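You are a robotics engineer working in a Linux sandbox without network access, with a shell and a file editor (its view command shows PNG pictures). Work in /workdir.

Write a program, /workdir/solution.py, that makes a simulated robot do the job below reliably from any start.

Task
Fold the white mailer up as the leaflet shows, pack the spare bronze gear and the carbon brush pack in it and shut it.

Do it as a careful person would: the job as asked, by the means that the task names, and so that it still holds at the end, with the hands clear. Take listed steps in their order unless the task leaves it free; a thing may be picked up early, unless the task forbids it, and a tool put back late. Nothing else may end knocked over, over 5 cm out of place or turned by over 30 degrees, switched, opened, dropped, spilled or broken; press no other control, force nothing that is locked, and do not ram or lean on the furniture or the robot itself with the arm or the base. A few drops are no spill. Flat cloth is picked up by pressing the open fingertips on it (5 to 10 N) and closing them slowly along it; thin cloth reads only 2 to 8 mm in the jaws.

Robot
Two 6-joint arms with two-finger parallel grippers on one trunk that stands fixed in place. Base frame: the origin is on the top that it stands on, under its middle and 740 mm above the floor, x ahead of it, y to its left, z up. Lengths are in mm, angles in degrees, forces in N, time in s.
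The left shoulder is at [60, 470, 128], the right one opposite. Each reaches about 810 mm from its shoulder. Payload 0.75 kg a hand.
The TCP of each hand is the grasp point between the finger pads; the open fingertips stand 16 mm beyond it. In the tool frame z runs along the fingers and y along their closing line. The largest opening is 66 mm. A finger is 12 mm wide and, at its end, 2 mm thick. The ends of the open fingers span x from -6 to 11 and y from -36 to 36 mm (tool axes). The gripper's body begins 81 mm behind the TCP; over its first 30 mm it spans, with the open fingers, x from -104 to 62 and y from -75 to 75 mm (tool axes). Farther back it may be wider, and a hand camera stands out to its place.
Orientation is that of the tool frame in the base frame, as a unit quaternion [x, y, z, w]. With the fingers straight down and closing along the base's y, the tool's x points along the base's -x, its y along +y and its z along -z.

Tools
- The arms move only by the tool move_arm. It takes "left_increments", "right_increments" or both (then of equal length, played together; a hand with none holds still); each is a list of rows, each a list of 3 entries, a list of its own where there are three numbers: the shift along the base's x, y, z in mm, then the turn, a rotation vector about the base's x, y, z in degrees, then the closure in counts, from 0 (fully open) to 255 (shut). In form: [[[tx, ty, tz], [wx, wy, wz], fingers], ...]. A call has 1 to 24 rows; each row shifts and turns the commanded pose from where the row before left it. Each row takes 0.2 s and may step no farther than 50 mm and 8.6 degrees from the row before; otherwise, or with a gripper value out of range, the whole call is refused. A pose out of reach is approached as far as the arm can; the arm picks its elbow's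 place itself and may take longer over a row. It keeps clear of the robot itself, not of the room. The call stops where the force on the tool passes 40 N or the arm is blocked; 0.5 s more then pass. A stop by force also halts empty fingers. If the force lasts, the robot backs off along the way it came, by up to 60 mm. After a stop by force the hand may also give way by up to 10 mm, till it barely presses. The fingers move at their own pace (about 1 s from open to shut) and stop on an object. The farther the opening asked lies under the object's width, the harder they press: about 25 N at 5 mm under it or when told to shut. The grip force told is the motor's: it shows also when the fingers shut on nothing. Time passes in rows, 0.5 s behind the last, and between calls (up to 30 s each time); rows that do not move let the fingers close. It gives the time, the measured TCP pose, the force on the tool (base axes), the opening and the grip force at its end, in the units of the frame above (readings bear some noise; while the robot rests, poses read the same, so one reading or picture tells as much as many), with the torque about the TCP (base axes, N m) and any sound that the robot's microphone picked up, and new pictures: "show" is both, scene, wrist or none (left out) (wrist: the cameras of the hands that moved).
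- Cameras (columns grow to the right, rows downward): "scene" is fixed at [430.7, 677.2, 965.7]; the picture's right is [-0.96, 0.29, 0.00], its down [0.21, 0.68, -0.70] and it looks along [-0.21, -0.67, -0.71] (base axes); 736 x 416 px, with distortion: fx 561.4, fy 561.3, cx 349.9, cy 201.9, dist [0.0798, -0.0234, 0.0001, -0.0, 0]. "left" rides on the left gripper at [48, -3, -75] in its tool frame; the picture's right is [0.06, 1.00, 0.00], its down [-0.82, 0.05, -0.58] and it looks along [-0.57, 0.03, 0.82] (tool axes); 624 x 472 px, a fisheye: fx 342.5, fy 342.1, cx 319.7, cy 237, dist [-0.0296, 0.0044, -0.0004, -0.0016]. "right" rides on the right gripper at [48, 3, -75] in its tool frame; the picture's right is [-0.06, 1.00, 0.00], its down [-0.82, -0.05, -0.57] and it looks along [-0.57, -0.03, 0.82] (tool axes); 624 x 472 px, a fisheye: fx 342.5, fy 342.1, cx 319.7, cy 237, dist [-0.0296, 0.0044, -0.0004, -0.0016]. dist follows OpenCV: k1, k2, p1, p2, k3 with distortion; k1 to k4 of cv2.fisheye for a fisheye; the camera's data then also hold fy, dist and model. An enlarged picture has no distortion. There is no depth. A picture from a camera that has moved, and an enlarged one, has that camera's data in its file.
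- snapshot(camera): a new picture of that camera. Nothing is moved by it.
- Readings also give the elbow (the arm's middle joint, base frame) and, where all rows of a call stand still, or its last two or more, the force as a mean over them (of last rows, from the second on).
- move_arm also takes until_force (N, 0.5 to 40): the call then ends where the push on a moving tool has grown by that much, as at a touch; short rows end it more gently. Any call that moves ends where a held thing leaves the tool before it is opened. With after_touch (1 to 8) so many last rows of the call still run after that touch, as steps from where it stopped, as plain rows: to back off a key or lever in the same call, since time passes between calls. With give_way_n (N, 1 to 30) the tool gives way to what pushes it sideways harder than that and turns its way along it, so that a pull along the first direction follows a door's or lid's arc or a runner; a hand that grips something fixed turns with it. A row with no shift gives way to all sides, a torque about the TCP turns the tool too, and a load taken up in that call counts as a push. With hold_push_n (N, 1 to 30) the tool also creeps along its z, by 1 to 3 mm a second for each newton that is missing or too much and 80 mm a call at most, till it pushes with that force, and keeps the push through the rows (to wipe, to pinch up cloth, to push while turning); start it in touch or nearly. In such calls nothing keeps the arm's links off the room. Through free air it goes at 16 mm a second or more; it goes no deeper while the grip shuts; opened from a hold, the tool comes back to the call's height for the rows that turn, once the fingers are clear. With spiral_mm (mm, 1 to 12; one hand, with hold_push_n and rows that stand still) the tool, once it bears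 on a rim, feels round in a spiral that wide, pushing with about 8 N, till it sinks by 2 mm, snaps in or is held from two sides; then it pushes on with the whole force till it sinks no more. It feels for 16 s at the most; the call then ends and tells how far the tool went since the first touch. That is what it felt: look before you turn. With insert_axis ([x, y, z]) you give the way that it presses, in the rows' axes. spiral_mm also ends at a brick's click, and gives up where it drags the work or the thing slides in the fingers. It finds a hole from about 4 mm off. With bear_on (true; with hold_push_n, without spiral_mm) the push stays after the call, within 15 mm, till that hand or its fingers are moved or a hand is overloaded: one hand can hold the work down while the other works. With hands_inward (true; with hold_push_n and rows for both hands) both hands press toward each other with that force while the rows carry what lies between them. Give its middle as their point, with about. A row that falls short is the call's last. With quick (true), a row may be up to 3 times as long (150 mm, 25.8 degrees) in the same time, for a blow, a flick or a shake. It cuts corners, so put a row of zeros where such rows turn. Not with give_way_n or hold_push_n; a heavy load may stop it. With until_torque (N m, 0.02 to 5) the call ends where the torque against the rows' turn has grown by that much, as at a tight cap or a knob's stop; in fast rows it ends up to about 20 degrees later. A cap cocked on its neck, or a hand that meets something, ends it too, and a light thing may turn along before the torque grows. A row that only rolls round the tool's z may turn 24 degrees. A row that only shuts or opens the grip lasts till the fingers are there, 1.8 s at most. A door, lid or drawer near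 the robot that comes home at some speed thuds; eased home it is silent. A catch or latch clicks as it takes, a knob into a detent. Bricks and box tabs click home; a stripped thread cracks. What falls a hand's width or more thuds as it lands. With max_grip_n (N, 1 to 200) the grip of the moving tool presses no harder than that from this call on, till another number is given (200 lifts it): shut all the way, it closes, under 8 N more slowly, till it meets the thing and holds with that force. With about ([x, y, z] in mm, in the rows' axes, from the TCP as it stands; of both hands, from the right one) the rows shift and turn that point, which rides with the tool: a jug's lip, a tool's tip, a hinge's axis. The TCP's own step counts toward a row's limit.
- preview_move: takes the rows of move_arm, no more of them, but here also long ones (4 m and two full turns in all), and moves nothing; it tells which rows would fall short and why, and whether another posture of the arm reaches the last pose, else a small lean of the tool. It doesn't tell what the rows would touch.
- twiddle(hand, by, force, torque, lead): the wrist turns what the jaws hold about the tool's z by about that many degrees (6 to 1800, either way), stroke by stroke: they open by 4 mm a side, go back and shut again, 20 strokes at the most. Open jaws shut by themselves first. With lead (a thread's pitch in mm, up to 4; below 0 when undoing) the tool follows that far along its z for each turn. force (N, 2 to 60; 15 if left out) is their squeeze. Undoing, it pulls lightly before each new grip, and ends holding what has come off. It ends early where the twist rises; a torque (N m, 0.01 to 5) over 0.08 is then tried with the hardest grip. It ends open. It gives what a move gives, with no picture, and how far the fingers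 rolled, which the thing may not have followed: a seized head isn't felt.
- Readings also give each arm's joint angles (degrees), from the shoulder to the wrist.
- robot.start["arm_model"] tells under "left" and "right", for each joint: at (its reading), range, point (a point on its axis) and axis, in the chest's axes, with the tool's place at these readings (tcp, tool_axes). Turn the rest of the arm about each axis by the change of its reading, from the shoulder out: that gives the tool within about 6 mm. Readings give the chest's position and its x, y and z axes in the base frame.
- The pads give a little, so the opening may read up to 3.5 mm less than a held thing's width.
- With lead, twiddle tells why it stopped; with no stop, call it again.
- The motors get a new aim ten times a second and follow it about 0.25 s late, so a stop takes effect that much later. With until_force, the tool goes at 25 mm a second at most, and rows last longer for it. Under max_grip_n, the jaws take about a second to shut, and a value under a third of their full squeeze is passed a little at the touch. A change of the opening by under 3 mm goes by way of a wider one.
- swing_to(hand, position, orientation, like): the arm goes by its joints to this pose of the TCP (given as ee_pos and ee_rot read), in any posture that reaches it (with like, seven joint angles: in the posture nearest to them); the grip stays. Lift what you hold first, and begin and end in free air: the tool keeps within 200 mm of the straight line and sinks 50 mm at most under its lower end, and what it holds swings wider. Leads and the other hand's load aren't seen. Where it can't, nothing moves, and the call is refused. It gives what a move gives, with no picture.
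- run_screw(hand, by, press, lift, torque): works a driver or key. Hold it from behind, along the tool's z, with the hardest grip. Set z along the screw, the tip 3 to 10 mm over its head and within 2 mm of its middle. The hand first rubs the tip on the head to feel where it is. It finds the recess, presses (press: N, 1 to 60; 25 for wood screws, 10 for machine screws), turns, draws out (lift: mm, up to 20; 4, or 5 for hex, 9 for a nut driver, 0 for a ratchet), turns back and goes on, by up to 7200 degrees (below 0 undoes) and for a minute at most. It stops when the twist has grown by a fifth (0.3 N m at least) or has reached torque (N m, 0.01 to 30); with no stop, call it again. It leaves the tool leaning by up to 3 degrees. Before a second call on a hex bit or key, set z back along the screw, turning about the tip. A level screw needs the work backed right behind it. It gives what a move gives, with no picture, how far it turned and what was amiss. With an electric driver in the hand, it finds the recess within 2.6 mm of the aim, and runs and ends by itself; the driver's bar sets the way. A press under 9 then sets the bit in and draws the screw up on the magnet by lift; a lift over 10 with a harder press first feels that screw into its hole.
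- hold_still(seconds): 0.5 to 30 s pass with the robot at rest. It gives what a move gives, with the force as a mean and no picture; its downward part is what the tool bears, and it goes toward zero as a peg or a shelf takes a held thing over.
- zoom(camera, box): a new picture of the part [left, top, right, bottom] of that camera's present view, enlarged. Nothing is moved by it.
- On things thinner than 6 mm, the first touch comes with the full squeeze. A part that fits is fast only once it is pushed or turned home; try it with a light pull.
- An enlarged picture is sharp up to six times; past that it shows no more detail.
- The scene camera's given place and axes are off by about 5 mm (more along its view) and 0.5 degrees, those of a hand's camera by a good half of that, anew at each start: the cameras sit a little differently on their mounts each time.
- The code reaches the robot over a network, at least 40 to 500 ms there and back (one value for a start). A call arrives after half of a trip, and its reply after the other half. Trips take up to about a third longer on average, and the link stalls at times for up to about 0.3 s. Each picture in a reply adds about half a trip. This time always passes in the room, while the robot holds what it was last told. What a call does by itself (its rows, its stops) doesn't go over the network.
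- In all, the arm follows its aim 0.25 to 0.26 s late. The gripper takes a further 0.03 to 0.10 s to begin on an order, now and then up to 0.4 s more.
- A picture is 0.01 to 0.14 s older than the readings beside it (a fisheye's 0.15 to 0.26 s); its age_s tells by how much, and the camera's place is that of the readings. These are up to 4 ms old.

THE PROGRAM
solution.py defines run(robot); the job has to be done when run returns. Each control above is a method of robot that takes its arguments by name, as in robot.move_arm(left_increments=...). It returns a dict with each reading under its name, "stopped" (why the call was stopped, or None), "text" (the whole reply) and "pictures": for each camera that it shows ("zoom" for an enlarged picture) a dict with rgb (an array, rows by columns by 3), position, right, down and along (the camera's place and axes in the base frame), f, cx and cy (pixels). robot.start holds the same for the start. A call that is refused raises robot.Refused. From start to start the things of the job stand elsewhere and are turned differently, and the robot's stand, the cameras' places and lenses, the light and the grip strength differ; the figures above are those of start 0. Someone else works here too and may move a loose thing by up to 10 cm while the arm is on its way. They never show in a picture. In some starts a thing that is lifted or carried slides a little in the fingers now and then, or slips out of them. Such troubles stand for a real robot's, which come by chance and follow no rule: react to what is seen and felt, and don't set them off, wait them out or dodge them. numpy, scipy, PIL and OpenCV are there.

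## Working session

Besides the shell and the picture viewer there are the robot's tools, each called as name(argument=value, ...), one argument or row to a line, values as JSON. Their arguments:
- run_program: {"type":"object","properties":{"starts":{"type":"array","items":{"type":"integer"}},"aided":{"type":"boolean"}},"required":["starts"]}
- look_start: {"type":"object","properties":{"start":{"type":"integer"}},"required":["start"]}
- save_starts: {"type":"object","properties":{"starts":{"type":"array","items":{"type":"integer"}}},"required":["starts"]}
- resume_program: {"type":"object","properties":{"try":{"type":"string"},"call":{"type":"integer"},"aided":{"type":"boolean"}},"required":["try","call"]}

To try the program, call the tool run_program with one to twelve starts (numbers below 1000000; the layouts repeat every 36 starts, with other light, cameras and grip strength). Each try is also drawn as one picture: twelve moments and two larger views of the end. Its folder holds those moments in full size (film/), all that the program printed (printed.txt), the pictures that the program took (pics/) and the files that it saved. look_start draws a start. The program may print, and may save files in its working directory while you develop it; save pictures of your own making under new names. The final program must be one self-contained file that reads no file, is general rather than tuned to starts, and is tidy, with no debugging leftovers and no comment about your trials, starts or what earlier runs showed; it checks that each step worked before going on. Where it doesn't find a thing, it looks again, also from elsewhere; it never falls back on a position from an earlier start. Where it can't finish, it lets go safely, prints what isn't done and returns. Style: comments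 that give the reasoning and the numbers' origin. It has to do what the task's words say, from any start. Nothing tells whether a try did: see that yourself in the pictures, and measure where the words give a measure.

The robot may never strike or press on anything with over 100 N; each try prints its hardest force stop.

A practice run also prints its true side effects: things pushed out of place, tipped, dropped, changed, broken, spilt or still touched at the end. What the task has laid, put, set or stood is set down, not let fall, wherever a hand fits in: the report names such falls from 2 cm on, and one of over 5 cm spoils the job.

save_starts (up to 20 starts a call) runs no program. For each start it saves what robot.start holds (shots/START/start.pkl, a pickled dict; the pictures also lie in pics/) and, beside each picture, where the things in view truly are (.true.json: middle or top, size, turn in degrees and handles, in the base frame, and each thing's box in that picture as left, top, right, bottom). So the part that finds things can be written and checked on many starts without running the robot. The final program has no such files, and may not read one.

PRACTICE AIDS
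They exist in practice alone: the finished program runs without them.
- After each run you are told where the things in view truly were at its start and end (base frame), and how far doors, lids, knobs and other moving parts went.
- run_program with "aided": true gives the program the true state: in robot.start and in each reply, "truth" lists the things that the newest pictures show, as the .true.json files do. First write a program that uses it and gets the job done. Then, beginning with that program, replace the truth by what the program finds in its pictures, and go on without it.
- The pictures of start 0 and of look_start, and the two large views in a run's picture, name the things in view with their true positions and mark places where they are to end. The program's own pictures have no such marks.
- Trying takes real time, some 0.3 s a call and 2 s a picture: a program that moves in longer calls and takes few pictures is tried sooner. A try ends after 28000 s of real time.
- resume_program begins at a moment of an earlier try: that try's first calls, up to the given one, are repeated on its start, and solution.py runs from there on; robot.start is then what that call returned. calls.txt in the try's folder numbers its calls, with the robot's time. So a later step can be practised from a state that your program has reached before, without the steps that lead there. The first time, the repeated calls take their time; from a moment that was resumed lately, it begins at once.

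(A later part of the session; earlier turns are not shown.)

```bash
cd /workdir; wc -l src/*; cat dev/full.py; cat dev/build.py; cat src/70_walls.py
```

```text
    87 src/10_geometry.py
    88 src/20_mailer.py
   141 src/30_arm.py
   275 src/40_tracker.py
   119 src/45_finding.py
   149 src/50_rig.py
   150 src/60_moves.py
   111 src/62_looking.py
   173 src/65_items.py
   265 src/70_walls.py
   118 src/75_hems.py
   139 src/80_lid.py
   163 src/90_job.py
  1978 total
_run = run
def part(robot):
    if robot.start['clock'] < 1: return _run(robot)
    import glob, json
    table = json.load(open('/workdir/dev/resume.json'))      # clock -> checkpoint file, first step
    path, first = min(table, key=lambda r: abs(r[0] - robot.start['clock']))[1:]
    rig = restore(robot, path)
    if not hasattr(rig, 'bent'): rig.bent = set()
    exec(first)
run = guarded(part)
import sys,glob,re
# build.py <exp.py> : dev build.   build.py final : strips '# DEV' lines
src=''.join(open(f).read() for f in sorted(glob.glob('/workdir/src/*.py')))
if sys.argv[1]=='final':
    src=''.join(l for l in src.splitlines(True) if not l.rstrip().endswith('# DEV'))
else:
    src+=open('/workdir/dev/debug.py').read()+open('/workdir/dev/common.py').read()+'\n'+open(sys.argv[1]).read()
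open('/workdir/solution.py','w').write(src); compile(src,'s','exec')


# ---------------------------------------------------------------- front and back wall, ears
def look_over(rig, doubts=()):
    """Both hands look at the mailer from beside its ends."""
    rig.move(frame=squared_up(rig), **{hand: Aim((170 * s, 0, 110), leaning(hand, 20, 0, 90), OPEN) for hand, s in SIDE.items()})
    locate(rig, *HANDS, doubts=doubts)


def look_in(rig, doubts=()):
    """Both hands look at the half-made box from its front corners."""
    rig.move(**{hand: Aim((160 * s, -20, 95), leaning(hand, 25, 0, 45), OPEN) for hand, s in SIDE.items()})
    locate(rig, *HANDS, doubts=doubts)


def dragging_point(rig, hand):
    """Where a hand can press on the flat blank: on the end flap, unless the mast or its own shoulder is too near."""
    (M, origin), s = rig.tracker.frame(), SIDE[hand]
    for u, v in ((170, 28), (125, 10), (103, -72), (55, -78)):
        point = origin + M @ (u * s, v, 0)
        if np.linalg.norm(point) > 150 and np.linalg.norm((point - rig.arms[hand].points[0])[:2]) > 245:
            break
    return u * s, v


def drag(rig, place, slack=1.0):
    """Slide the blank to this place under a fingertip at each end."""
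    for _ in range(5):
        start = rig.tracker.x[PLACE].copy()
        way = np.array(place) - start
        if np.all(np.abs(way) < slack * np.array([4, 10, np.radians(2)])):
            return
        aims = {hand: pressing(dragging_point(rig, hand), leaning(hand, 15, 0, 90), 7) for hand in HANDS}
        rig.move(**{hand: a[0] for hand, a in aims.items()})
        rig.move(step=5, **{hand: a[1:] for hand, a in aims.items()})
        before = [rig.local(hand)[0] for hand in HANDS]
        paths = {}
        for hand, a in aims.items():
            path = paths[hand] = [a[2].moved(*rig.tracker.frame(start + t * way)) for t in np.linspace(0, 1, 7)]
            for aim, last in zip(path[1:], path):
                aim.force += 0.35 * 7 * unit(aim.tip - last.tip + 1e-6)     # the table's friction
        rig.move(step=12, frame=BASE, **paths)
        after = [rig.arms[hand].pose()[0] for hand in HANDS]
        yaw = np.arctan2(*(after[0] - after[1])[1::-1]) - np.arctan2(*(before[0] - before[1])[1::-1])
        middle = np.mean(after, 0) - turn(EZ, yaw) @ np.mean(before, 0)
        rig.tracker.put(middle[0], middle[1], yaw, 4, 1.5)
        for hand in HANDS:
            rig.goal[hand].tip[:2] = rig.arms[hand].pose()[0][:2]
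        lift(rig, 30, *HANDS)
        look_over(rig)
    raise Trouble('the blank could not be slid into place')


def fetch_box(rig):
    """A box that has been pushed aside is taken by its front wall and brought back."""
    for _ in range(3):
        start, angles = rig.tracker.x[PLACE].copy(), rig.tracker.angles()
        way = np.array(BOX_PLACE) - start
        if np.all(np.abs(way) < (28, 22, np.radians(8))) or rig.bent:     # a bent tuck flap would be in the hand's way
            return
        hand = 'left' if way[1] < 0 else 'right'
        at = Aim(on_panel('front', (30 * SIDE[hand], -88, CARD / 2), **angles), leaning(hand, 20, 0, 0))
        way_in = [Aim((150 * SIDE[hand], -75, 110), at.R, closure(40)), Aim(flat(at.tip, 105), at.R)]
        rig.move(**{hand: way_in})
        rig.move(step=12, **{hand: at})
        if rig.grip(hand, SHUT) > 0.9:
            rig.move(step=10, touch=HANDS, frame=BASE, **{hand: [at.moved(*rig.tracker.frame(start + t * way)) for t in np.linspace(0, 1, 7)]})
            rig.tracker.put(*BOX_PLACE, 6, 3)
        rig.grip(hand, closure(40))
        rig.move(**{hand: way_in[::-1]})
        look_in(rig)


def raise_front_wall(rig):
    """The front wall juts out over the table's edge, so a finger gets under it. Bent over as far as it goes,
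    it springs back to nearly upright."""
    shallow = pointing(spin(EX, 33) @ (-sind(12), 0, cosd(12)), -EX)
    holder = leaning('left', 33, 0, -90)
    wall = Flap('front', (-42, -106.2), (0, 1), 57.2, 2.6)
    rig.move(right=lower_finger((-42, -112, 65), shallow), left=[Aim((100, 20, 80), leaning('left', 25, 0, 0), SHUT), Aim((15, 33, 30), holder)])
    hold_down(rig, 'left', (15, 33), holder, 15)
    rig.tracker.may_have_slid(1.5, .5)
    locate(rig, 'right')
    below = rig.tracker.angles()['front'] - 11
    rig.move(step=14, right=wall.path(shallow, (below + 40, -12), (below + 15, -12), (below, -9)))
    rig.move(step=7, touch=HANDS, right=wall.path(shallow, (below, 7)) + wall.sweep(shallow, *[(a, 10) for a in range(0, 46, 9) if a > below]))
    rig.move(right=wall.sweep(shallow, *[(a, 12) for a in (60, 75, 90, 110, 130)]), step=14, touch=HANDS)
    wall.stiffness = 2.0
    rig.move(right=wall.sweep(shallow, (145, 12), (160, 12), (170, 12)), step=8, touch=HANDS)
    rig.move(right=wall.path(shallow, *[(a, 12) for a in (150, 125, 100, 75, 60)], (60, -25)), step=25)
    rig.tracker.expect(5, **{'front': 77, 'front ear+': -18, 'front ear-': -18})
    rig.tracker.may_have_slid(2, 1)
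    lift(rig, 90, *HANDS)
    rig.move(left=Aim((150, 0, 100), leaning('left', 25, 0, 0), OPEN))


def raise_back_wall(rig):
    """The back wall has no free edge: lift it by the lid's wing, then press on it from behind."""
    holder = leaning('left', 33, 0, 90)
    steep, shallow = leaning('right', 15, 0, 90), pointing(spin(EX, 18) @ (-sind(33), 0, cosd(33)), EY)
    wing = Flap('wing-', (-120, 162), (1, 0), 48.4, 0.8)
    rig.move(left=Aim((70, 150, 90), holder, SHUT), right=lower_finger((-124, 162, 60), steep))
    hold_down(rig, 'left', (50, 162), holder, 15)
    get_under(rig, 'right', wing, steep, shallow)

    rig.move(step=8, touch=HANDS, right=[by_finger(on_panel('wing-', (u, 162, 0), **{'wing-': a}), shallow, w, -EX)
                                        for u, a, w in ((-110, 40, 55), (-107, 48, 35))] + [at_wing(0, 14)])
    if rig.grip('right', SHUT) < 0.9:       # one layer of card reads about 2 mm
        raise Trouble('the wing is not between the fingers')
    checkpoint(rig, 'bw')  # DEV
    swing_lid(rig)


def at_wing(back, opening=0.0, out=0.0, lean=42, toward=-25):
    """The right hand at its wing, leaning outward; the wing's own crease makes up the difference."""
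    along = -leaning('right', lean, toward, 0)[:, 2]
    bend = np.degrees(np.arctan2(along @ spin(EX, back) @ EZ, -along[0]))
    R, t = panel_poses({'back': back, 'wing-': bend})['wing-']
    return Aim(R @ (-106, 162, CARD / 2) + t + out * along, tool_axes(-along, R[:, 2]), closure(opening))


def behind_wall(back, u=-60, off=1.0, push=0.0):
    """The right hand's shut fingertips behind the back wall, with the hand kept behind the lid."""
    lean, toward, v = (np.interp(back, (60, 100, 125, 150), values)
                       for values in ((64, 48, 30, 14), (48, 68, 80, 90), (128, 116, 97, 96)))
    R = pointing(-leaning('right', lean, toward, 0)[:, 2], -EX)
    return Aim(on_panel('back', (u, v, -off), back=back), R, SHUT, push * spin(EX, back) @ EZ)


def draw_in(rig):
    """Once the lid is past the mast's foot, slide the blank in so far that it will stand on the table by itself."""
    way = (rig.edge - 38 - rig.tracker.x[0]) * EX
    if way[0] < 0:
        left, right, before = rig.goal['left'], rig.goal['right'], rig.arms['left'].pose()[0]
        pull = left.force + 0.35 * left.force[2] * EX                       # the table's friction
        rig.move(frame=BASE, step=8, touch=HANDS, right=[Aim(right.tip + t * way, right.R) for t in (0, 1, 1)],
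                 left=[Aim(left.tip + t * way, left.R, force=force) for t, force in ((0, pull), (1, pull), (1, left.force))])
        rig.tracker.x[:2] += (rig.arms['left'].pose()[0] - before)[:2]
        rig.tracker.may_have_slid(3, 2)


def swing_lid(rig):
    holder = leaning('left', 35, -50, 90)
    lift(rig, 25, 'left')
    rig.move(left=Aim((62, 20, 30), holder))
    hold_down(rig, 'left', (62, 20), holder, 15)
    rig.move(step=18, touch=HANDS, right=[at_wing(a) for a in range(10, 41, 10)])
    draw_in(rig)
    rig.move(step=18, touch=HANDS, right=[at_wing(a) for a in (50, 60, 70, 80, 87, 75, 60, 50, 42)])
    rig.ease('right')
    lift(rig, 40, 'left')
    holder = leaning('left', 30, 0, 0)
    rig.move(left=[Aim((140, 0, 50), leaning('left', 33, 0, 80)), Aim((185, 14, 35), holder, closure(50))])
    hold_down(rig, 'left', (185, 14), holder, 16, closure(50))
    # The wing must come to rest bent a little backward, or the side flap would later catch on it. So the
    # hand bends it back by 42 degrees at the far end, and lies down as the lid returns.
    rig.move(step=18, touch=HANDS, right=[at_wing(a, toward=np.interp(a, (95, 145), (-25, 2))) for a in range(55, 146, 10)])
    back = ((130, 45, -3), (115, 49, -7), (100, 56, -8), (85, 64, -3), (70, 72, 4))
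    rig.move(step=20, right=[at_wing(a, 0, 0, lean, toward) for a, lean, toward in back]
             + [at_wing(70, opening, out, 72, 4) for opening, out in ((30, 0), (45, 50))])
    rig.tracker.expect(7, **{'back': 67, 'wing-': -15})
    rig.tracker.expect(4, lid=0)
    rig.tracker.may_have_slid(3, 1.5)
    checkpoint(rig, 'bv')  # DEV
    rig.move(right=[Aim((-190, 70, 130), leaning('right', 15, 0, 90)), Aim((-190, 80, 110), leaning('right', 15, 90, 10), OPEN)])
    rig.look('right')
    rig.move(right=[behind_wall(110, -190, 50), behind_wall(80, -180, 30), behind_wall(60, -160, 22), behind_wall(60, -60, 22)])
    rig.move(step=10, touch=HANDS, right=[behind_wall(a, push=min(1.5, (a - 60) / 30)) for a in range(65, 136, 10)])
    checkpoint(rig, 'bu')  # DEV
    rig.move(step=6, touch=HANDS, right=[behind_wall(a, push=f) for a, f in ((143, 4), (149, 10), (153, 19))])
    rig.move(step=15, right=[behind_wall(a) for a in (148, 135, 120, 105, 90, 75)] + [behind_wall(72, -170, 15)])
    rig.tracker.expect(5, **{'back': 77, 'back ear+': -11, 'back ear-': -11})
    rig.tracker.may_have_slid(3, 2)
    rig.move(right=[behind_wall(110, -190, 50), Aim((-190, 80, 110), leaning('right', 15, 90, 10))])
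    lift(rig, 90, 'left')


def hold_far_end(rig, hand):
    """Hold the blank by its flat end flap, out of the other hand's way; two fingertips keep it from turning."""
    R, at = leaning(hand, 35, 0, 0), (115 * SIDE[hand], -3)
    rig.move(**{hand: Aim(flat(at, 0) - 70 * R[:, 2], R, closure(54))})
    hold_down(rig, hand, at, R, 15, closure(54))


# The hand's lean, its direction and that of its camera as an ear goes round: its rail must pass the lid's wing.
EAR_TILTS = {'back': ((46, 46, 46, 35, 38), (-15, -30, -45, -58, -55), (28, 18, 45, 62, 72)),
             'front': ((36, 36, 35, 33, 31), (-22, -22, -18, -12, 0), (95, 95, 95, 95, 95))}


def at_ear(hand, wall, wall_angle, angle, off=4.0, out=35.0, up=9.0, push=False):
    """Shut fingertips low on an ear's outer face: pushed higher up, it would tip its wall instead of folding."""
    s, ear = SIDE[hand], wall + ' ear' + SIGN[hand]
    hand_axes = leaning(hand, *(np.interp(angle, (-8, 20, 60, 100, 150), values) for values in EAR_TILTS[wall]))
    R, t = panel_poses({wall: wall_angle, ear: angle})[ear]
    point = R @ (s * (80 + out), (49 + up) * (1 if wall == 'back' else -1), -off) + t
    point[2] = max(point[2], 9)             # or the slanting fingertip's corner would catch on the table
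    return Aim(point, hand_axes, SHUT, push * R[:, 2] * 1.3 * bending(max(angle, 0)) / out)


def fold_ear(rig, hand, wall):
    """Sweep an ear nearly against its wall; it springs back to a little short of square."""
    ear = wall + ' ear' + SIGN[hand]
    w, e = (rig.tracker.angles()[name] for name in (wall, ear))
    start = at_ear(hand, wall, w, e, off=34 if wall == 'back' else 22, up=14)
    away = SIDE[hand] * 35 * EX
    rig.move(**{hand: [Aim(start.tip + away + 40 * EZ, start.R, SHUT), Aim(start.tip + away, start.R)]})
    rig.move(step=12, **{hand: start})
    rig.move(step=10, touch=HANDS, **{hand: [at_ear(hand, wall, w + 2, a, push=True) for a in np.linspace(e, 150 if wall == 'back' else 164, 12)]})
    back = [at_ear(hand, wall, w, a) for a in (125, 100, 75, 55)]
    rig.move(step=20, **{hand: back + [Aim(back[-1].tip + away + 30 * EZ, back[-1].R)]})
    rig.tracker.expect(7, **{ear: 85})
    rig.tracker.expect(5, **{wall: w - 7})
    rig.tracker.may_have_slid(2, 1)


def right_front_wall(rig):
    """Folding its ears has bent the front wall out by some 20 degrees. Pushed upright once, it leans like the back wall again."""
    R = leaning('left', 36, -55, 95)

    def at(angle, off=6.0, push=0.0):
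        return Aim(on_panel('front', (12, -88, -off), front=angle), R, SHUT, push * EY)

    start = at(50, 14)
    rig.move(left=[Aim((110, -120, 70), R), Aim(start.tip + (0, -27, 35), R), Aim(start.tip - 17 * EY, R), start])
    rig.move(step=8, touch=HANDS, left=[at(angle, push=push) for angle, push in ((65, 0), (78, 1), (90, 2))])
    rig.move(step=20, left=[at(75), at(62, 10), Aim((40, -110, 80), R), Aim((140, -70, 95), R)])
    rig.tracker.expect(4, front=71)


def lying(hand, edge, opening, push=0.0, lean=57):
    """Slanting fingers laid across an upright edge at the hand's end, turned so that the hand clears the wing."""
    R = leaning(hand, lean, 0, 0)
    under = cosd(19) * R[:, 0] + sind(19) * R[:, 2]         # the fingers' lower side; they taper by 19 degrees
    R = spin(under, 20 * SIDE[hand]) @ R
    return Aim(edge + 22 * R[:, 2] - 13 * R[:, 0], R, closure(min(66, opening)), -push * EZ)


def on_ears(hand, front, back, above=0.0, push=0.0):
    """One finger on the sloping top edge of each folded ear, with the walls at these angles."""
    a, b = (on_panel(wall + ' ear' + SIGN[hand], (114 * SIDE[hand], s * 94.2, CARD / 2),
                     **{wall: angle, wall + ' ear' + SIGN[hand]: 88})
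            for wall, angle, s in (('front', front, -1), ('back', back, 1)))
    aim = lying(hand, (a + b) / 2 + above * EZ, cosd(20) * (b[1] - a[1]) - 12, push)
    aim.R = spin(EX, 8) @ aim.R             # the front finger a little lower, or the back ear takes all the load
    return aim


def brace_walls(rig, hand):
    """Pressed down and drawn together, the ears pull both walls upright, and their tips hold the blank down."""
    walls, upright = np.array([rig.tracker.angles()[name] for name in ('front', 'back')]), np.array([92, 90])
    over = on_ears(hand, *walls, 15)
    rig.move(**{hand: [Aim(over.tip - 45 * over.R[:, 2] - 5 * EZ, over.R, over.grip), over]})
    rig.move(step=4, touch=HANDS, **{hand: [on_ears(hand, *walls, 0, 3)]
                                     + [on_ears(hand, *(walls + t * (upright - walls)), 0, 6) for t in np.linspace(0, 1, 6)]
                                     + [on_ears(hand, *upright, 0, 15)]})
    rig.tracker.expect(3, front=86, back=86)
    rig.tracker.may_have_slid(2, 1)
    if abs(rig.lag(hand)[1]) > 5:
        raise Trouble('a finger has slipped off its ear')


def withdraw(rig, hand):
    """Lift slanting fingers off what they lie on, and draw them back."""
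    lift(rig, rig.goal[hand].tip[2] + 25, hand)
    rig.move(**{hand: Aim((150 * SIDE[hand], -20, 95), leaning(hand, 25, 0, 45), OPEN)})
```

```bash
cd /workdir; cat src/75_hems.py src/80_lid.py src/90_job.py
```

```text
# ---------------------------------------------------------------- side walls
class Hem:
    """One side wall (outer wall, narrow top, inner wall with its tab) and the hand that rolls it over."""
    V = -22
    LATCHED = 89.5, 86, 93

    def __init__(self, rig, hand):
        self.rig, self.hand, self.s = rig, hand, SIDE[hand]
        self.names = [part + SIGN[hand] for part in ('outer', 'top', 'inner')]
        self.broken = False                 # whether the top's crease has been bent yet

    def axes(self, lean, tilt=10):
        """Tilted toward the front, the hand's small camera stays clear of the standing lid and its wing."""
        return leaning(self.hand, lean, 0, 90) @ spin(EY, tilt)

    def point(self, angles, along, z=CARD / 2):
        """The point of the inner wall that lies this far from its crease."""
        return on_panel(self.names[2], (self.s * (148.1 + along), self.V, z), **dict(zip(self.names, angles)))

    def move(self, step, *aims, **more):
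        return self.rig.move(step=step, touch=HANDS, **{self.hand: list(aims)}, **more)

    def held(self, *angles, strut=0.0):
        """The inner wall between the jaws, pushed along the outer wall toward the floor's crease."""
        push = strut * np.array([-self.s * cosd(angles[0]), 0, -sind(angles[0])])
        return Aim(self.point(angles, 13), self.axes(90 - sum(angles)), SHUT, push)

    def grasp(self):
        flap = Flap(self.names[2], (202.7 * self.s, self.V - 3), (-self.s, 0), 57, 1.0, behind=self.names[:2])
        get_under(self.rig, self.hand, flap, self.axes(15, 0), self.axes(33, 0))
        R = self.axes(35)
        self.move(10, *[by_finger(self.point((o, 3, i), along, 0), R, opening, self.s * EX)
                        for o, i, along, opening in ((6, 38, 44, 66), (9, 42, 35, 52), (10, 42, 24, 38), (10, 42, 14, 24))])
        self.move(4, Aim(self.point((12, 3, 40), 13), R, closure(14)))
        if self.rig.grip(self.hand, SHUT) < 0.9:
            raise Trouble('the inner wall is not between the fingers')

    def reach(self):
        """How far the fingertips are from the floor's crease."""
        return np.linalg.norm((self.rig.local(self.hand)[0] - (83.3 * self.s, 0, CARD / 2))[::2])

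    def break_top(self):
        """Left to itself, the inner crease takes all the bend. Pushed end-on, the narrow top buckles instead."""
        self.move(12, self.held(35, 5, 40), self.held(65, 3, 25), self.held(96, 0, 10))
        checkpoint(self.rig, 'g' + self.hand[0])  # DEV
        self.move(12, self.held(70, 8, 35), self.held(54, 12, 56, strut=3))
        self.move(6, self.held(54, 14, 58, strut=7))
        start = self.reach()
        for newton in (11, 14, 16, 18, 20):
            self.move(3, self.held(54, 20, 54, strut=newton))
            log('   r', round(self.reach() - start, 1))  # DEV
            if self.reach() < start - 8:
                break
        checkpoint(self.rig, 'h' + self.hand[0])  # DEV
        self.broken = True
        self.rig.tracker.expect(8, **dict(zip(self.names, (48, 65, -10))))
        self.move(12, self.held(50, 85, -5), self.held(45, 65, 0))
        R, point = self.axes(-18), self.point((45, 65, 0), 13)
        self.rig.move(step=20, **{self.hand: [Aim(point - back * R[:, 2], R, closure(opening))
                                              for back, opening in ((0, 25), (20, 50), (55, 62))]})

    def outer(self, u, z, opening, lean):
        return by_finger(np.array([self.s * u, self.V, z]), self.axes(lean), opening, self.s * EX)

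    def astride(self, height, top, inner, along):
        """One fingertip on the upright outer wall, the other on the back of the inner wall."""
        a, b = np.array([85.3 * self.s, self.V, height]), self.point((90, top, inner), along, -.5)
        lean = np.degrees(np.arctan2(b[2] - a[2], abs(b[0] - a[0])))
        return Aim((a + b) / 2, self.axes(lean), closure(np.linalg.norm(b - a)))

    def roll(self):
        """The outer finger stands the wall up while the inner one rolls the inner wall over the ears and down."""
        self.rig.tracker.expect(8, **dict(zip(self.names, (50, 28, 72))))      # unless it latches, it springs back to this
        self.rig.move(step=25, **{self.hand: [self.outer(175, 125, 62, 5), self.outer(205, 100, 62, 20), self.outer(200, 45, 62, 33)]})
        self.move(10, self.outer(160, 45, 62, 33), self.outer(118, 44, 49, 33))
        self.move(10, self.outer(100, 44, 47, 33), self.outer(85.3, 44, 47, 31))
        self.move(7, self.astride(40, 70, 45, 36))
        self.move(7, self.astride(30, 78, 58, 40))
        checkpoint(self.rig, 'o' + self.hand[0])  # DEV
        self.move(7, self.astride(17, 86, 72, 47))
        checkpoint(self.rig, 'p' + self.hand[0])  # DEV
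        self.move(4, Aim((77.5 * self.s, self.V, 13), self.axes(0), closure(17)))

    def latch(self):
        """Pinched against the ears, the tab stands over its slot, and a drag downward sends it home with a click.

        The fingers only begin to slide when they are sent some 10 mm below where they are.
        """
        for i, (opening, drag) in enumerate(((7, 15), (7, 17), (6.3, 19))):
            if self.rig.clicks:
                break
            if i:
                self.move(5, *[Aim((78 * self.s, self.V, z), self.axes(0), closure(14)) for z in (15, 19)])
            self.rig.grip(self.hand, closure(opening))
            height = self.rig.local(self.hand)[0][2]
            if not self.rig.clicks:
                self.move(3, Aim((78 * self.s, self.V, max(2, height - drag)), self.axes(0)))
        self.move(10, *[Aim((80 * self.s, self.V, z), self.axes(0), closure(w)) for w, z in ((14, 14), (30, 18), (45, 80))])

    def doubts(self):
        """What the pictures have to tell. After a click nothing: white on white, they might only mislead."""
        tracker = self.rig.tracker
        tracker.may_have_slid(3, 1.5)
        if self.rig.clicks:
            tracker.expect(.5, **dict(zip(self.names, self.LATCHED)), **{wall + ' ear' + SIGN[self.hand]: 89.5 for wall in ('front', 'back')})
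            tracker.expect(1.5, front=85, back=89)
            return []
        shapes = ((48, 65, -10), (55, 55, 55), (50, 28, 72), self.LATCHED) if self.broken else ((0, 0, 0), (8, 3, 25), (30, 5, 30), (50, 5, 30))
        return [[dict(zip(self.names, angles)) for angles in shapes], *STANDING]

    def hold(self):
        """Hold the box down by this finished wall."""
        top = np.array([80 * self.s, -5, 61.5])
        over = lying(self.hand, top + 15 * EZ, 45, lean=66)
        self.rig.move(**{self.hand: [Aim(over.tip - 20 * over.R[:, 2] + 10 * EZ, over.R, over.grip), over]})
        self.move(5, lying(self.hand, top + 2 * EZ, 45, lean=66), lying(self.hand, top, 45, 15, 66))


# ---------------------------------------------------------------- the lid
def at_lid(hand, angles, opening=0.0, out=0.0, push=0.0):
    """A hand astride the standing lid, from the side; it can hold the box down through it."""
    R = leaning(hand, 62, 0, 180)
    return Aim(on_panel('lid', (SIDE[hand] * 46, 160, CARD / 2), **angles) - out * R[:, 2], R, closure(opening), -push * EZ)


def fold_wing(rig, hand, angles):
    """Sweep a wing round with the front finger until it lies against the lid, with the other finger behind that.

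    Pinched flat like this, it springs back to about square, and then finds its way into the box by itself.
    """
    s, wing, R = SIDE[hand], 'wing' + SIGN[hand], leaning(hand, 62, 0, 180)
    behind = on_panel('lid', (60 * s, 160, -1), **angles)[1]

    def at(angle, off=1.0, out=40.0, slack=4.0):
        point = on_panel(wing, (s * (71.6 + out), 160, -off), **{**angles, wing: angle})
        return by_finger(point, R, max(behind + slack - point[1], 25 if angle < 90 else 0), -EY)

    start = at(angles[wing], 16)
    rig.move(**{hand: [Aim(start.tip + (45 * s, -25, 10), R, start.grip), Aim(start.tip + 30 * s * EX, R), start]})
    rig.move(step=10, touch=HANDS, **{hand: [at(a, out=44) for a in range(15, 91, 15) if a > angles[wing]] + [at(a) for a in (105, 120)]
                                      + [at(135, 1, 36), at(150, 1, 33, 2), at(165, 1, 30, 0)]})
    if rig.grip(hand, SHUT) < 4.3:          # two layers of card read about 6 mm, one about 2
        raise Trouble('a wing is not between the fingers')
    rig.bent.add(wing)
    rig.tracker.expect(5, **{wing: 98})


def at_flap(angles, flap, opening=0.0, out=0.0):
    """The right hand, level, at the side edge of the tuck flap."""
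    R, t = panel_poses({**angles, 'flap': flap})['flap']
    return Aim(R @ (-56 - out, 226, CARD / 2) + t, np.column_stack([R[:, 1], np.cross(EX, R[:, 1]), EX]), closure(opening))


def fold_flap(rig, angles):
    """Turn the tuck flap well past square. It keeps about half of that, and its spring later holds the lid shut."""
    first = at_flap(angles, 0, 40, 40)
    rig.move(right=[Aim(first.tip + (-40, -20, 10), leaning('right', 55, -15, 130), first.grip), first])
    rig.move(step=15, right=at_flap(angles, 0, 40))
    if rig.grip('right', SHUT) < 0.9:
        raise Trouble('the tuck flap is not between the fingers')
    rig.move(step=12, touch=HANDS, right=[at_flap(angles, a) for a in range(20, 141, 20)])
    rig.bent.add('flap')
    rig.tracker.expect(4, flap=65)
    rig.move(step=20, touch=HANDS, right=[at_flap(angles, a) for a in (110, 85, 68)] + [at_flap(angles, 68, 25), at_flap(angles, 68, 30, 45)])
    rig.move(right=Aim((-165, 15, 150), leaning('right', 70, 0, 180)))


def fold_wings(rig):
    """One hand backs the lid while the other folds its wing; the lid would tilt before a wing bends."""
    fetch_box(rig)
    angles = rig.tracker.angles()
    rig.move(left=[Aim((150, 10, 140), leaning('left', 55, -15, 130), closure(40)), at_lid('left', angles, 40, 95), at_lid('left', angles, 40, 70)])
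    rig.move(step=15, left=at_lid('left', angles, 40))
    rig.grip('left', SHUT)
    rig.move(step=5, left=at_lid('left', angles, push=9))
    if 'flap' not in rig.bent:
        fold_flap(rig, angles)
    else:
        rig.move(right=Aim((-165, 15, 150), leaning('right', 70, 0, 180)))
    checkpoint(rig, 'f')  # DEV
    fold_wing(rig, 'right', angles)
    rig.move(step=15, touch=HANDS, left=[at_lid('left', angles), at_lid('left', angles, 25), at_lid('left', angles, 30, 95)],
             right=Aim(rig.local('right')[0], leaning('right', 62, 0, 180), SHUT, -9 * EZ))
    checkpoint(rig, 'v')  # DEV
    fold_wing(rig, 'left', angles)
    rig.ease('right')
    paths = {}
    for hand in HANDS:
        rear = at_lid(hand, angles).tip + 5 * EY
        paths[hand] = [by_finger(rear + SIDE[hand] * out * EX, leaning(hand, 62, 0, 180), opening, EY)
                       for out, opening in ((0, 12), (5, 32), (20, 50), (45, 60), (90, 60))]
    rig.move(step=15, touch=HANDS, **paths)
    rig.move(**{hand: [Aim((145 * s, 0, 115), leaning(hand, 50, -15, 120)), Aim((150 * s, -20, 115), leaning(hand, 25, 0, 60), OPEN)]
                for hand, s in SIDE.items()})
    rig.tracker.expect(4, lid=angles['lid'])
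    rig.tracker.may_have_slid(3, 2)


def over_lid(lean):
    """The right hand leaning toward the front, and a little outward, or the two hands' rear cameras would meet."""
    return leaning('right', lean, -90, 0) @ spin(EY, -25)


def astride_lid(angles, rise, flap, above=0.0, off=0.0, push=0.0):
    """The right hand's fingertips on the lid, which rises by this angle, and on its flap."""
    angles = {**angles, 'lid': 180 - angles['back'] - rise, 'flap': flap}
    a, b = on_panel('lid', (10, 172, -above), **angles), on_panel('flap', (10, 230, -off), **angles)
    R = over_lid(np.degrees(np.arctan2(a[2] - b[2], a[1] - b[1])))
    return Aim((a + b) / 2, R, closure(min(66, np.linalg.norm(a - b))), -push * EZ)


def on_lid(angles, rise, opening, lean, above=0.0, push=0.0):
    """The right hand's rear fingertip on the lid's back; the hand leans toward the front."""
    point = on_panel('lid', (10, 172, -above), **{**angles, 'lid': 180 - angles['back'] - rise})
    aim = by_finger(point, over_lid(lean), opening, EY)
    aim.force = -push * EZ
    return aim


def tuck_flap_in(rig, angles, rise):
    """Push the lid half down, bend the flap under between the fingers, and lower it behind the front wall."""
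    rig.move(step=10, touch=HANDS, right=[on_lid(angles, r, 0, lean, above) for r, lean, above in
                                          ((rise, -5, 8), (75, -15, 3), (60, -25, 1), (44, -33, 0)) if 44 <= r <= max(rise, 44)]
             + [on_lid(angles, 43, 50, -33), astride_lid(angles, 45, angles['flap'], 0, 5)])
    rig.move(step=5, touch=HANDS, right=[astride_lid(angles, 45, flap) for flap in (80, 96, 114)])
    checkpoint(rig, 'q')  # DEV
    rig.move(step=4, touch=HANDS, right=[astride_lid(angles, r, 114, push=2) for r in (38, 32, 27, 23, 20)])
    see(rig, 'zoom', w=110)  # DEV
    rig.move(step=6, touch=HANDS, right=[on_lid(angles, *place, push=2) for place in ((19, 38, 30), (17, 48, 12), (13, 60, 0))])


def shut_lid(rig):
    angles = rig.tracker.angles()
    rise = 180 - angles['back'] - angles['lid']
    # The creases would tip the light box over, so two fingertips hold it down, just outside the wing's way.
    R, top = leaning('left', 70, 0, 0), np.array([79, 12, 66.5])
    over = on_lid(angles, rise, 0, -3, 20)
    rig.move(left=Aim(top + (10, 0, 14), R, closure(55)),
             right=[Aim((-130, 50, 190), leaning('right', 10, 0, 0), SHUT), Aim(over.tip + 55 * EZ, over.R), over])
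    rig.move(step=5, left=[Aim(top + 2 * EZ, R), Aim(top, R, force=-15 * EZ)])
    checkpoint(rig, 'p')  # DEV
    if rise > 20:
        tuck_flap_in(rig, angles, rise)
    for rise in (8, 4, 0, -3):
        rig.move(step=6, touch=HANDS, right=on_lid(angles, rise, 66, -3, push=3))
        if rig.lag('right')[2] < -4:        # it is down, or something is in its way
            break
    see(rig, 'zoom', w=110)  # DEV
    checkpoint(rig, 's')  # DEV
    goal = rig.goal['right']
    rig.move(step=8, frame=BASE, right=[Aim(goal.tip + up * EZ, goal.R) for up in (6, 25, 70)])
    rig.move(right=Aim((-150, -20, 130), leaning('right', 25, 0, 45)))
    withdraw(rig, 'left')
    rig.tracker.expect(2, back=91, lid=91, flap=88)
    rig.tracker.may_have_slid(3, 2)


# ---------------------------------------------------------------- the job
# Places (x, y, yaw) for the blank, midway between the arms: where the lid can rise past the mast's foot
# (50 mm round the origin), and where both arms reach all of the box.
BACK_PLACE, BOX_PLACE = (303, 5, np.pi / 2), (215, 5, np.pi / 2)
WALLS = [any_angle(wall, 0, 100) for wall in ('front', 'back')]
STANDING = [any_angle(wall, 50, 90, 10) for wall in ('front', 'back')]


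def front_place(rig):
    """Where 22 mm of the front wall jut out; at a far edge, nearer to the right arm, or that couldn't reach."""
    return rig.edge - 84, -0.6 * max(0, rig.edge - 325), np.pi / 2


def ears(hand):
    return [any_angle(wall + ' ear' + SIGN[hand], -40, 140) for wall in ('back', 'front')]


def within(rig, low, high, *names):
    return all(low <= rig.tracker.angles()[name] <= high for name in names)


def let_go(rig):
    """After a mishap: take the load off, set a carried part down, open a little, draw back and go out to the sides."""
    def tolerate(action, *arguments, **more):
        try:
            action(*arguments, **more)
        except Trouble:
            pass

    for hand in HANDS:
        rig.ease(hand)
    if rig.carrying and holds(rig):
        goal = rig.goal['right']
        tolerate(rig.move, frame=BASE, step=6, options={'until_force': 12}, right=Aim(flat(goal.tip, GRIP_HEIGHT), goal.R))
    rig.carrying = False
    for hand in sorted(HANDS, key=lambda hand: -rig.goal[hand].tip[2]):         # the lower hand holds the box
        goal, grip = rig.goal[hand], closure(min(66, rig.arms[hand].width + 14))
        tolerate(rig.move, frame=BASE, step=15, **{hand: [Aim(goal.tip + 2 * EZ, goal.R, grip),
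                                                          Aim(goal.tip + 6 * EZ - 75 * goal.R[:, 2], goal.R)]})
        tip, R = rig.local(hand)
        out = np.array([SIDE[hand] * max(190, SIDE[hand] * tip[0]), tip[1], max(tip[2], 90)])
        tolerate(rig.move, **{hand: [Aim(out, R), Aim(out, leaning(hand, 20, 0, 60))]})
    rig.tracker.may_have_slid(8, 3)


def see_to(rig, what, action, look, doubts, done, tries=3):
    """Do a step, look at the creases that it may have changed, and do it again as long as it hasn't worked."""
    for _ in range(tries):
        try:
            action()
        except Trouble as trouble:
            print(f'{what}: {trouble}')
            log('NOTE', what, trouble)  # DEV
            let_go(rig)
        look(rig, doubts() if callable(doubts) else doubts)
        checkpoint(rig, what.replace('the ', '').replace(' ', '_'))  # DEV
        if done():
            return
    raise Trouble(f'{what} has not worked')


def get_ready(rig):
    find_blank(rig)
    if abs(rig.tracker.x[2] - np.pi / 2) > 1.2:
        raise Trouble('the blank lies the wrong way round')
    calibrate(rig)
    find_table_edge(rig)
    see_to(rig, 'making room', lambda: clear_away(rig, [front_place(rig), BACK_PLACE, BOX_PLACE]), look_over, [], lambda: len(rig.places) == 2)


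def raise_walls(rig):
    def front():
        drag(rig, front_place(rig))
        checkpoint(rig, 'F')  # DEV
        raise_front_wall(rig)

    def back():
        drag(rig, BACK_PLACE)
        checkpoint(rig, 'B')  # DEV
        raise_back_wall(rig)

    see_to(rig, 'the front wall', front, look_over, WALLS[:1], lambda: within(rig, 64, 100, 'front'))
    see_to(rig, 'the back wall', back, look_over, [WALLS[1], any_angle('lid', -20, 100), any_angle('wing-', -30, 90)], lambda: within(rig, 64, 100, 'back'))


def fold_ears(rig, hand):
    def open_ears():
        return [wall for wall in ('back', 'front') if not within(rig, 72, 180, wall + ' ear' + SIGN[hand])]

    def fold():
        drag(rig, BOX_PLACE, 3)
        hold_far_end(rig, OTHER[hand])
        for wall in open_ears():
            fold_ear(rig, hand, wall)
        if hand == 'left':
            right_front_wall(rig)
        lift(rig, 40, OTHER[hand])

    see_to(rig, f'the {hand} ears', fold, look_in, STANDING + ears(hand) + [any_angle('wing' + SIGN[hand], -30, 90)], lambda: not open_ears())


def roll_side_wall(rig, hand):
    other, hem, rig.clicks = OTHER[hand], Hem(rig, hand), 0

    def roll():
        fetch_box(rig)
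        rig.move(**{hand: lower_finger((207 * SIDE[hand], -20, 60), hem.axes(15, 0))})
        if hand == 'right':
            brace_walls(rig, other)
        else:
            Hem(rig, other).hold()
        if not hem.broken:
            hem.grasp()
            hem.break_top()
        hem.roll()
        hem.latch()
        withdraw(rig, other)
        if hand == 'left' and rig.clicks:       # the other wall has been pressed fully home by holding it
            hem.hold()
            withdraw(rig, hand)

    see_to(rig, f'the {hand} side wall', roll, look_in, hem.doubts, lambda: rig.clicks)


def pack_parts(rig):
    for part in PARTS:
        see_to(rig, f'the {part.name}', lambda: pack(rig, part), look_for_parts, [], lambda: in_box(rig, part))


def shut_box(rig):
    def unbent():           # a crease counts as bent once its card has been felt between the fingers and taken round
        return [name for name in ('flap', 'wing+', 'wing-') if name not in rig.bent]

    see_to(rig, 'the wings', lambda: fold_wings(rig), look_in,
           lambda: [any_angle(name, -20, 100) for name in unbent()], lambda: not unbent())
    sprung = [{'lid': lid, 'flap': 65} for lid in range(0, 61, 15)]
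    see_to(rig, 'the lid', lambda: shut_lid(rig), look_in, [sprung + [{'lid': 91, 'flap': 88}]],
           lambda: within(rig, 83, 100, 'lid'))
    rig.move(frame=BASE, **{hand: overlooking(hand) for hand in HANDS})


STEPS = (('find the things', get_ready),
         ('raise the front and back wall', raise_walls),
         ('fold the ears in', lambda rig: [fold_ears(rig, hand) for hand in ('right', 'left')]),
         ('roll the side walls over', lambda rig: [roll_side_wall(rig, hand) for hand in ('right', 'left')]),
         ('pack the gear and the brush pack', pack_parts),
         ('shut the lid', shut_box))


def run(robot):
    rig = Rig(robot)
    for i, (_, step) in enumerate(STEPS):
        try:
            step(rig)
        except (Trouble, robot.Refused) as trouble:
            print(f'Stopped: {trouble}. Not done:', '; '.join(name for name, _ in STEPS[i:]))
            log('Trouble', trouble)  # DEV
            let_go(rig)
            return
    print('The mailer is folded, packed and shut.')
    log('NOTE done')  # DEV
```

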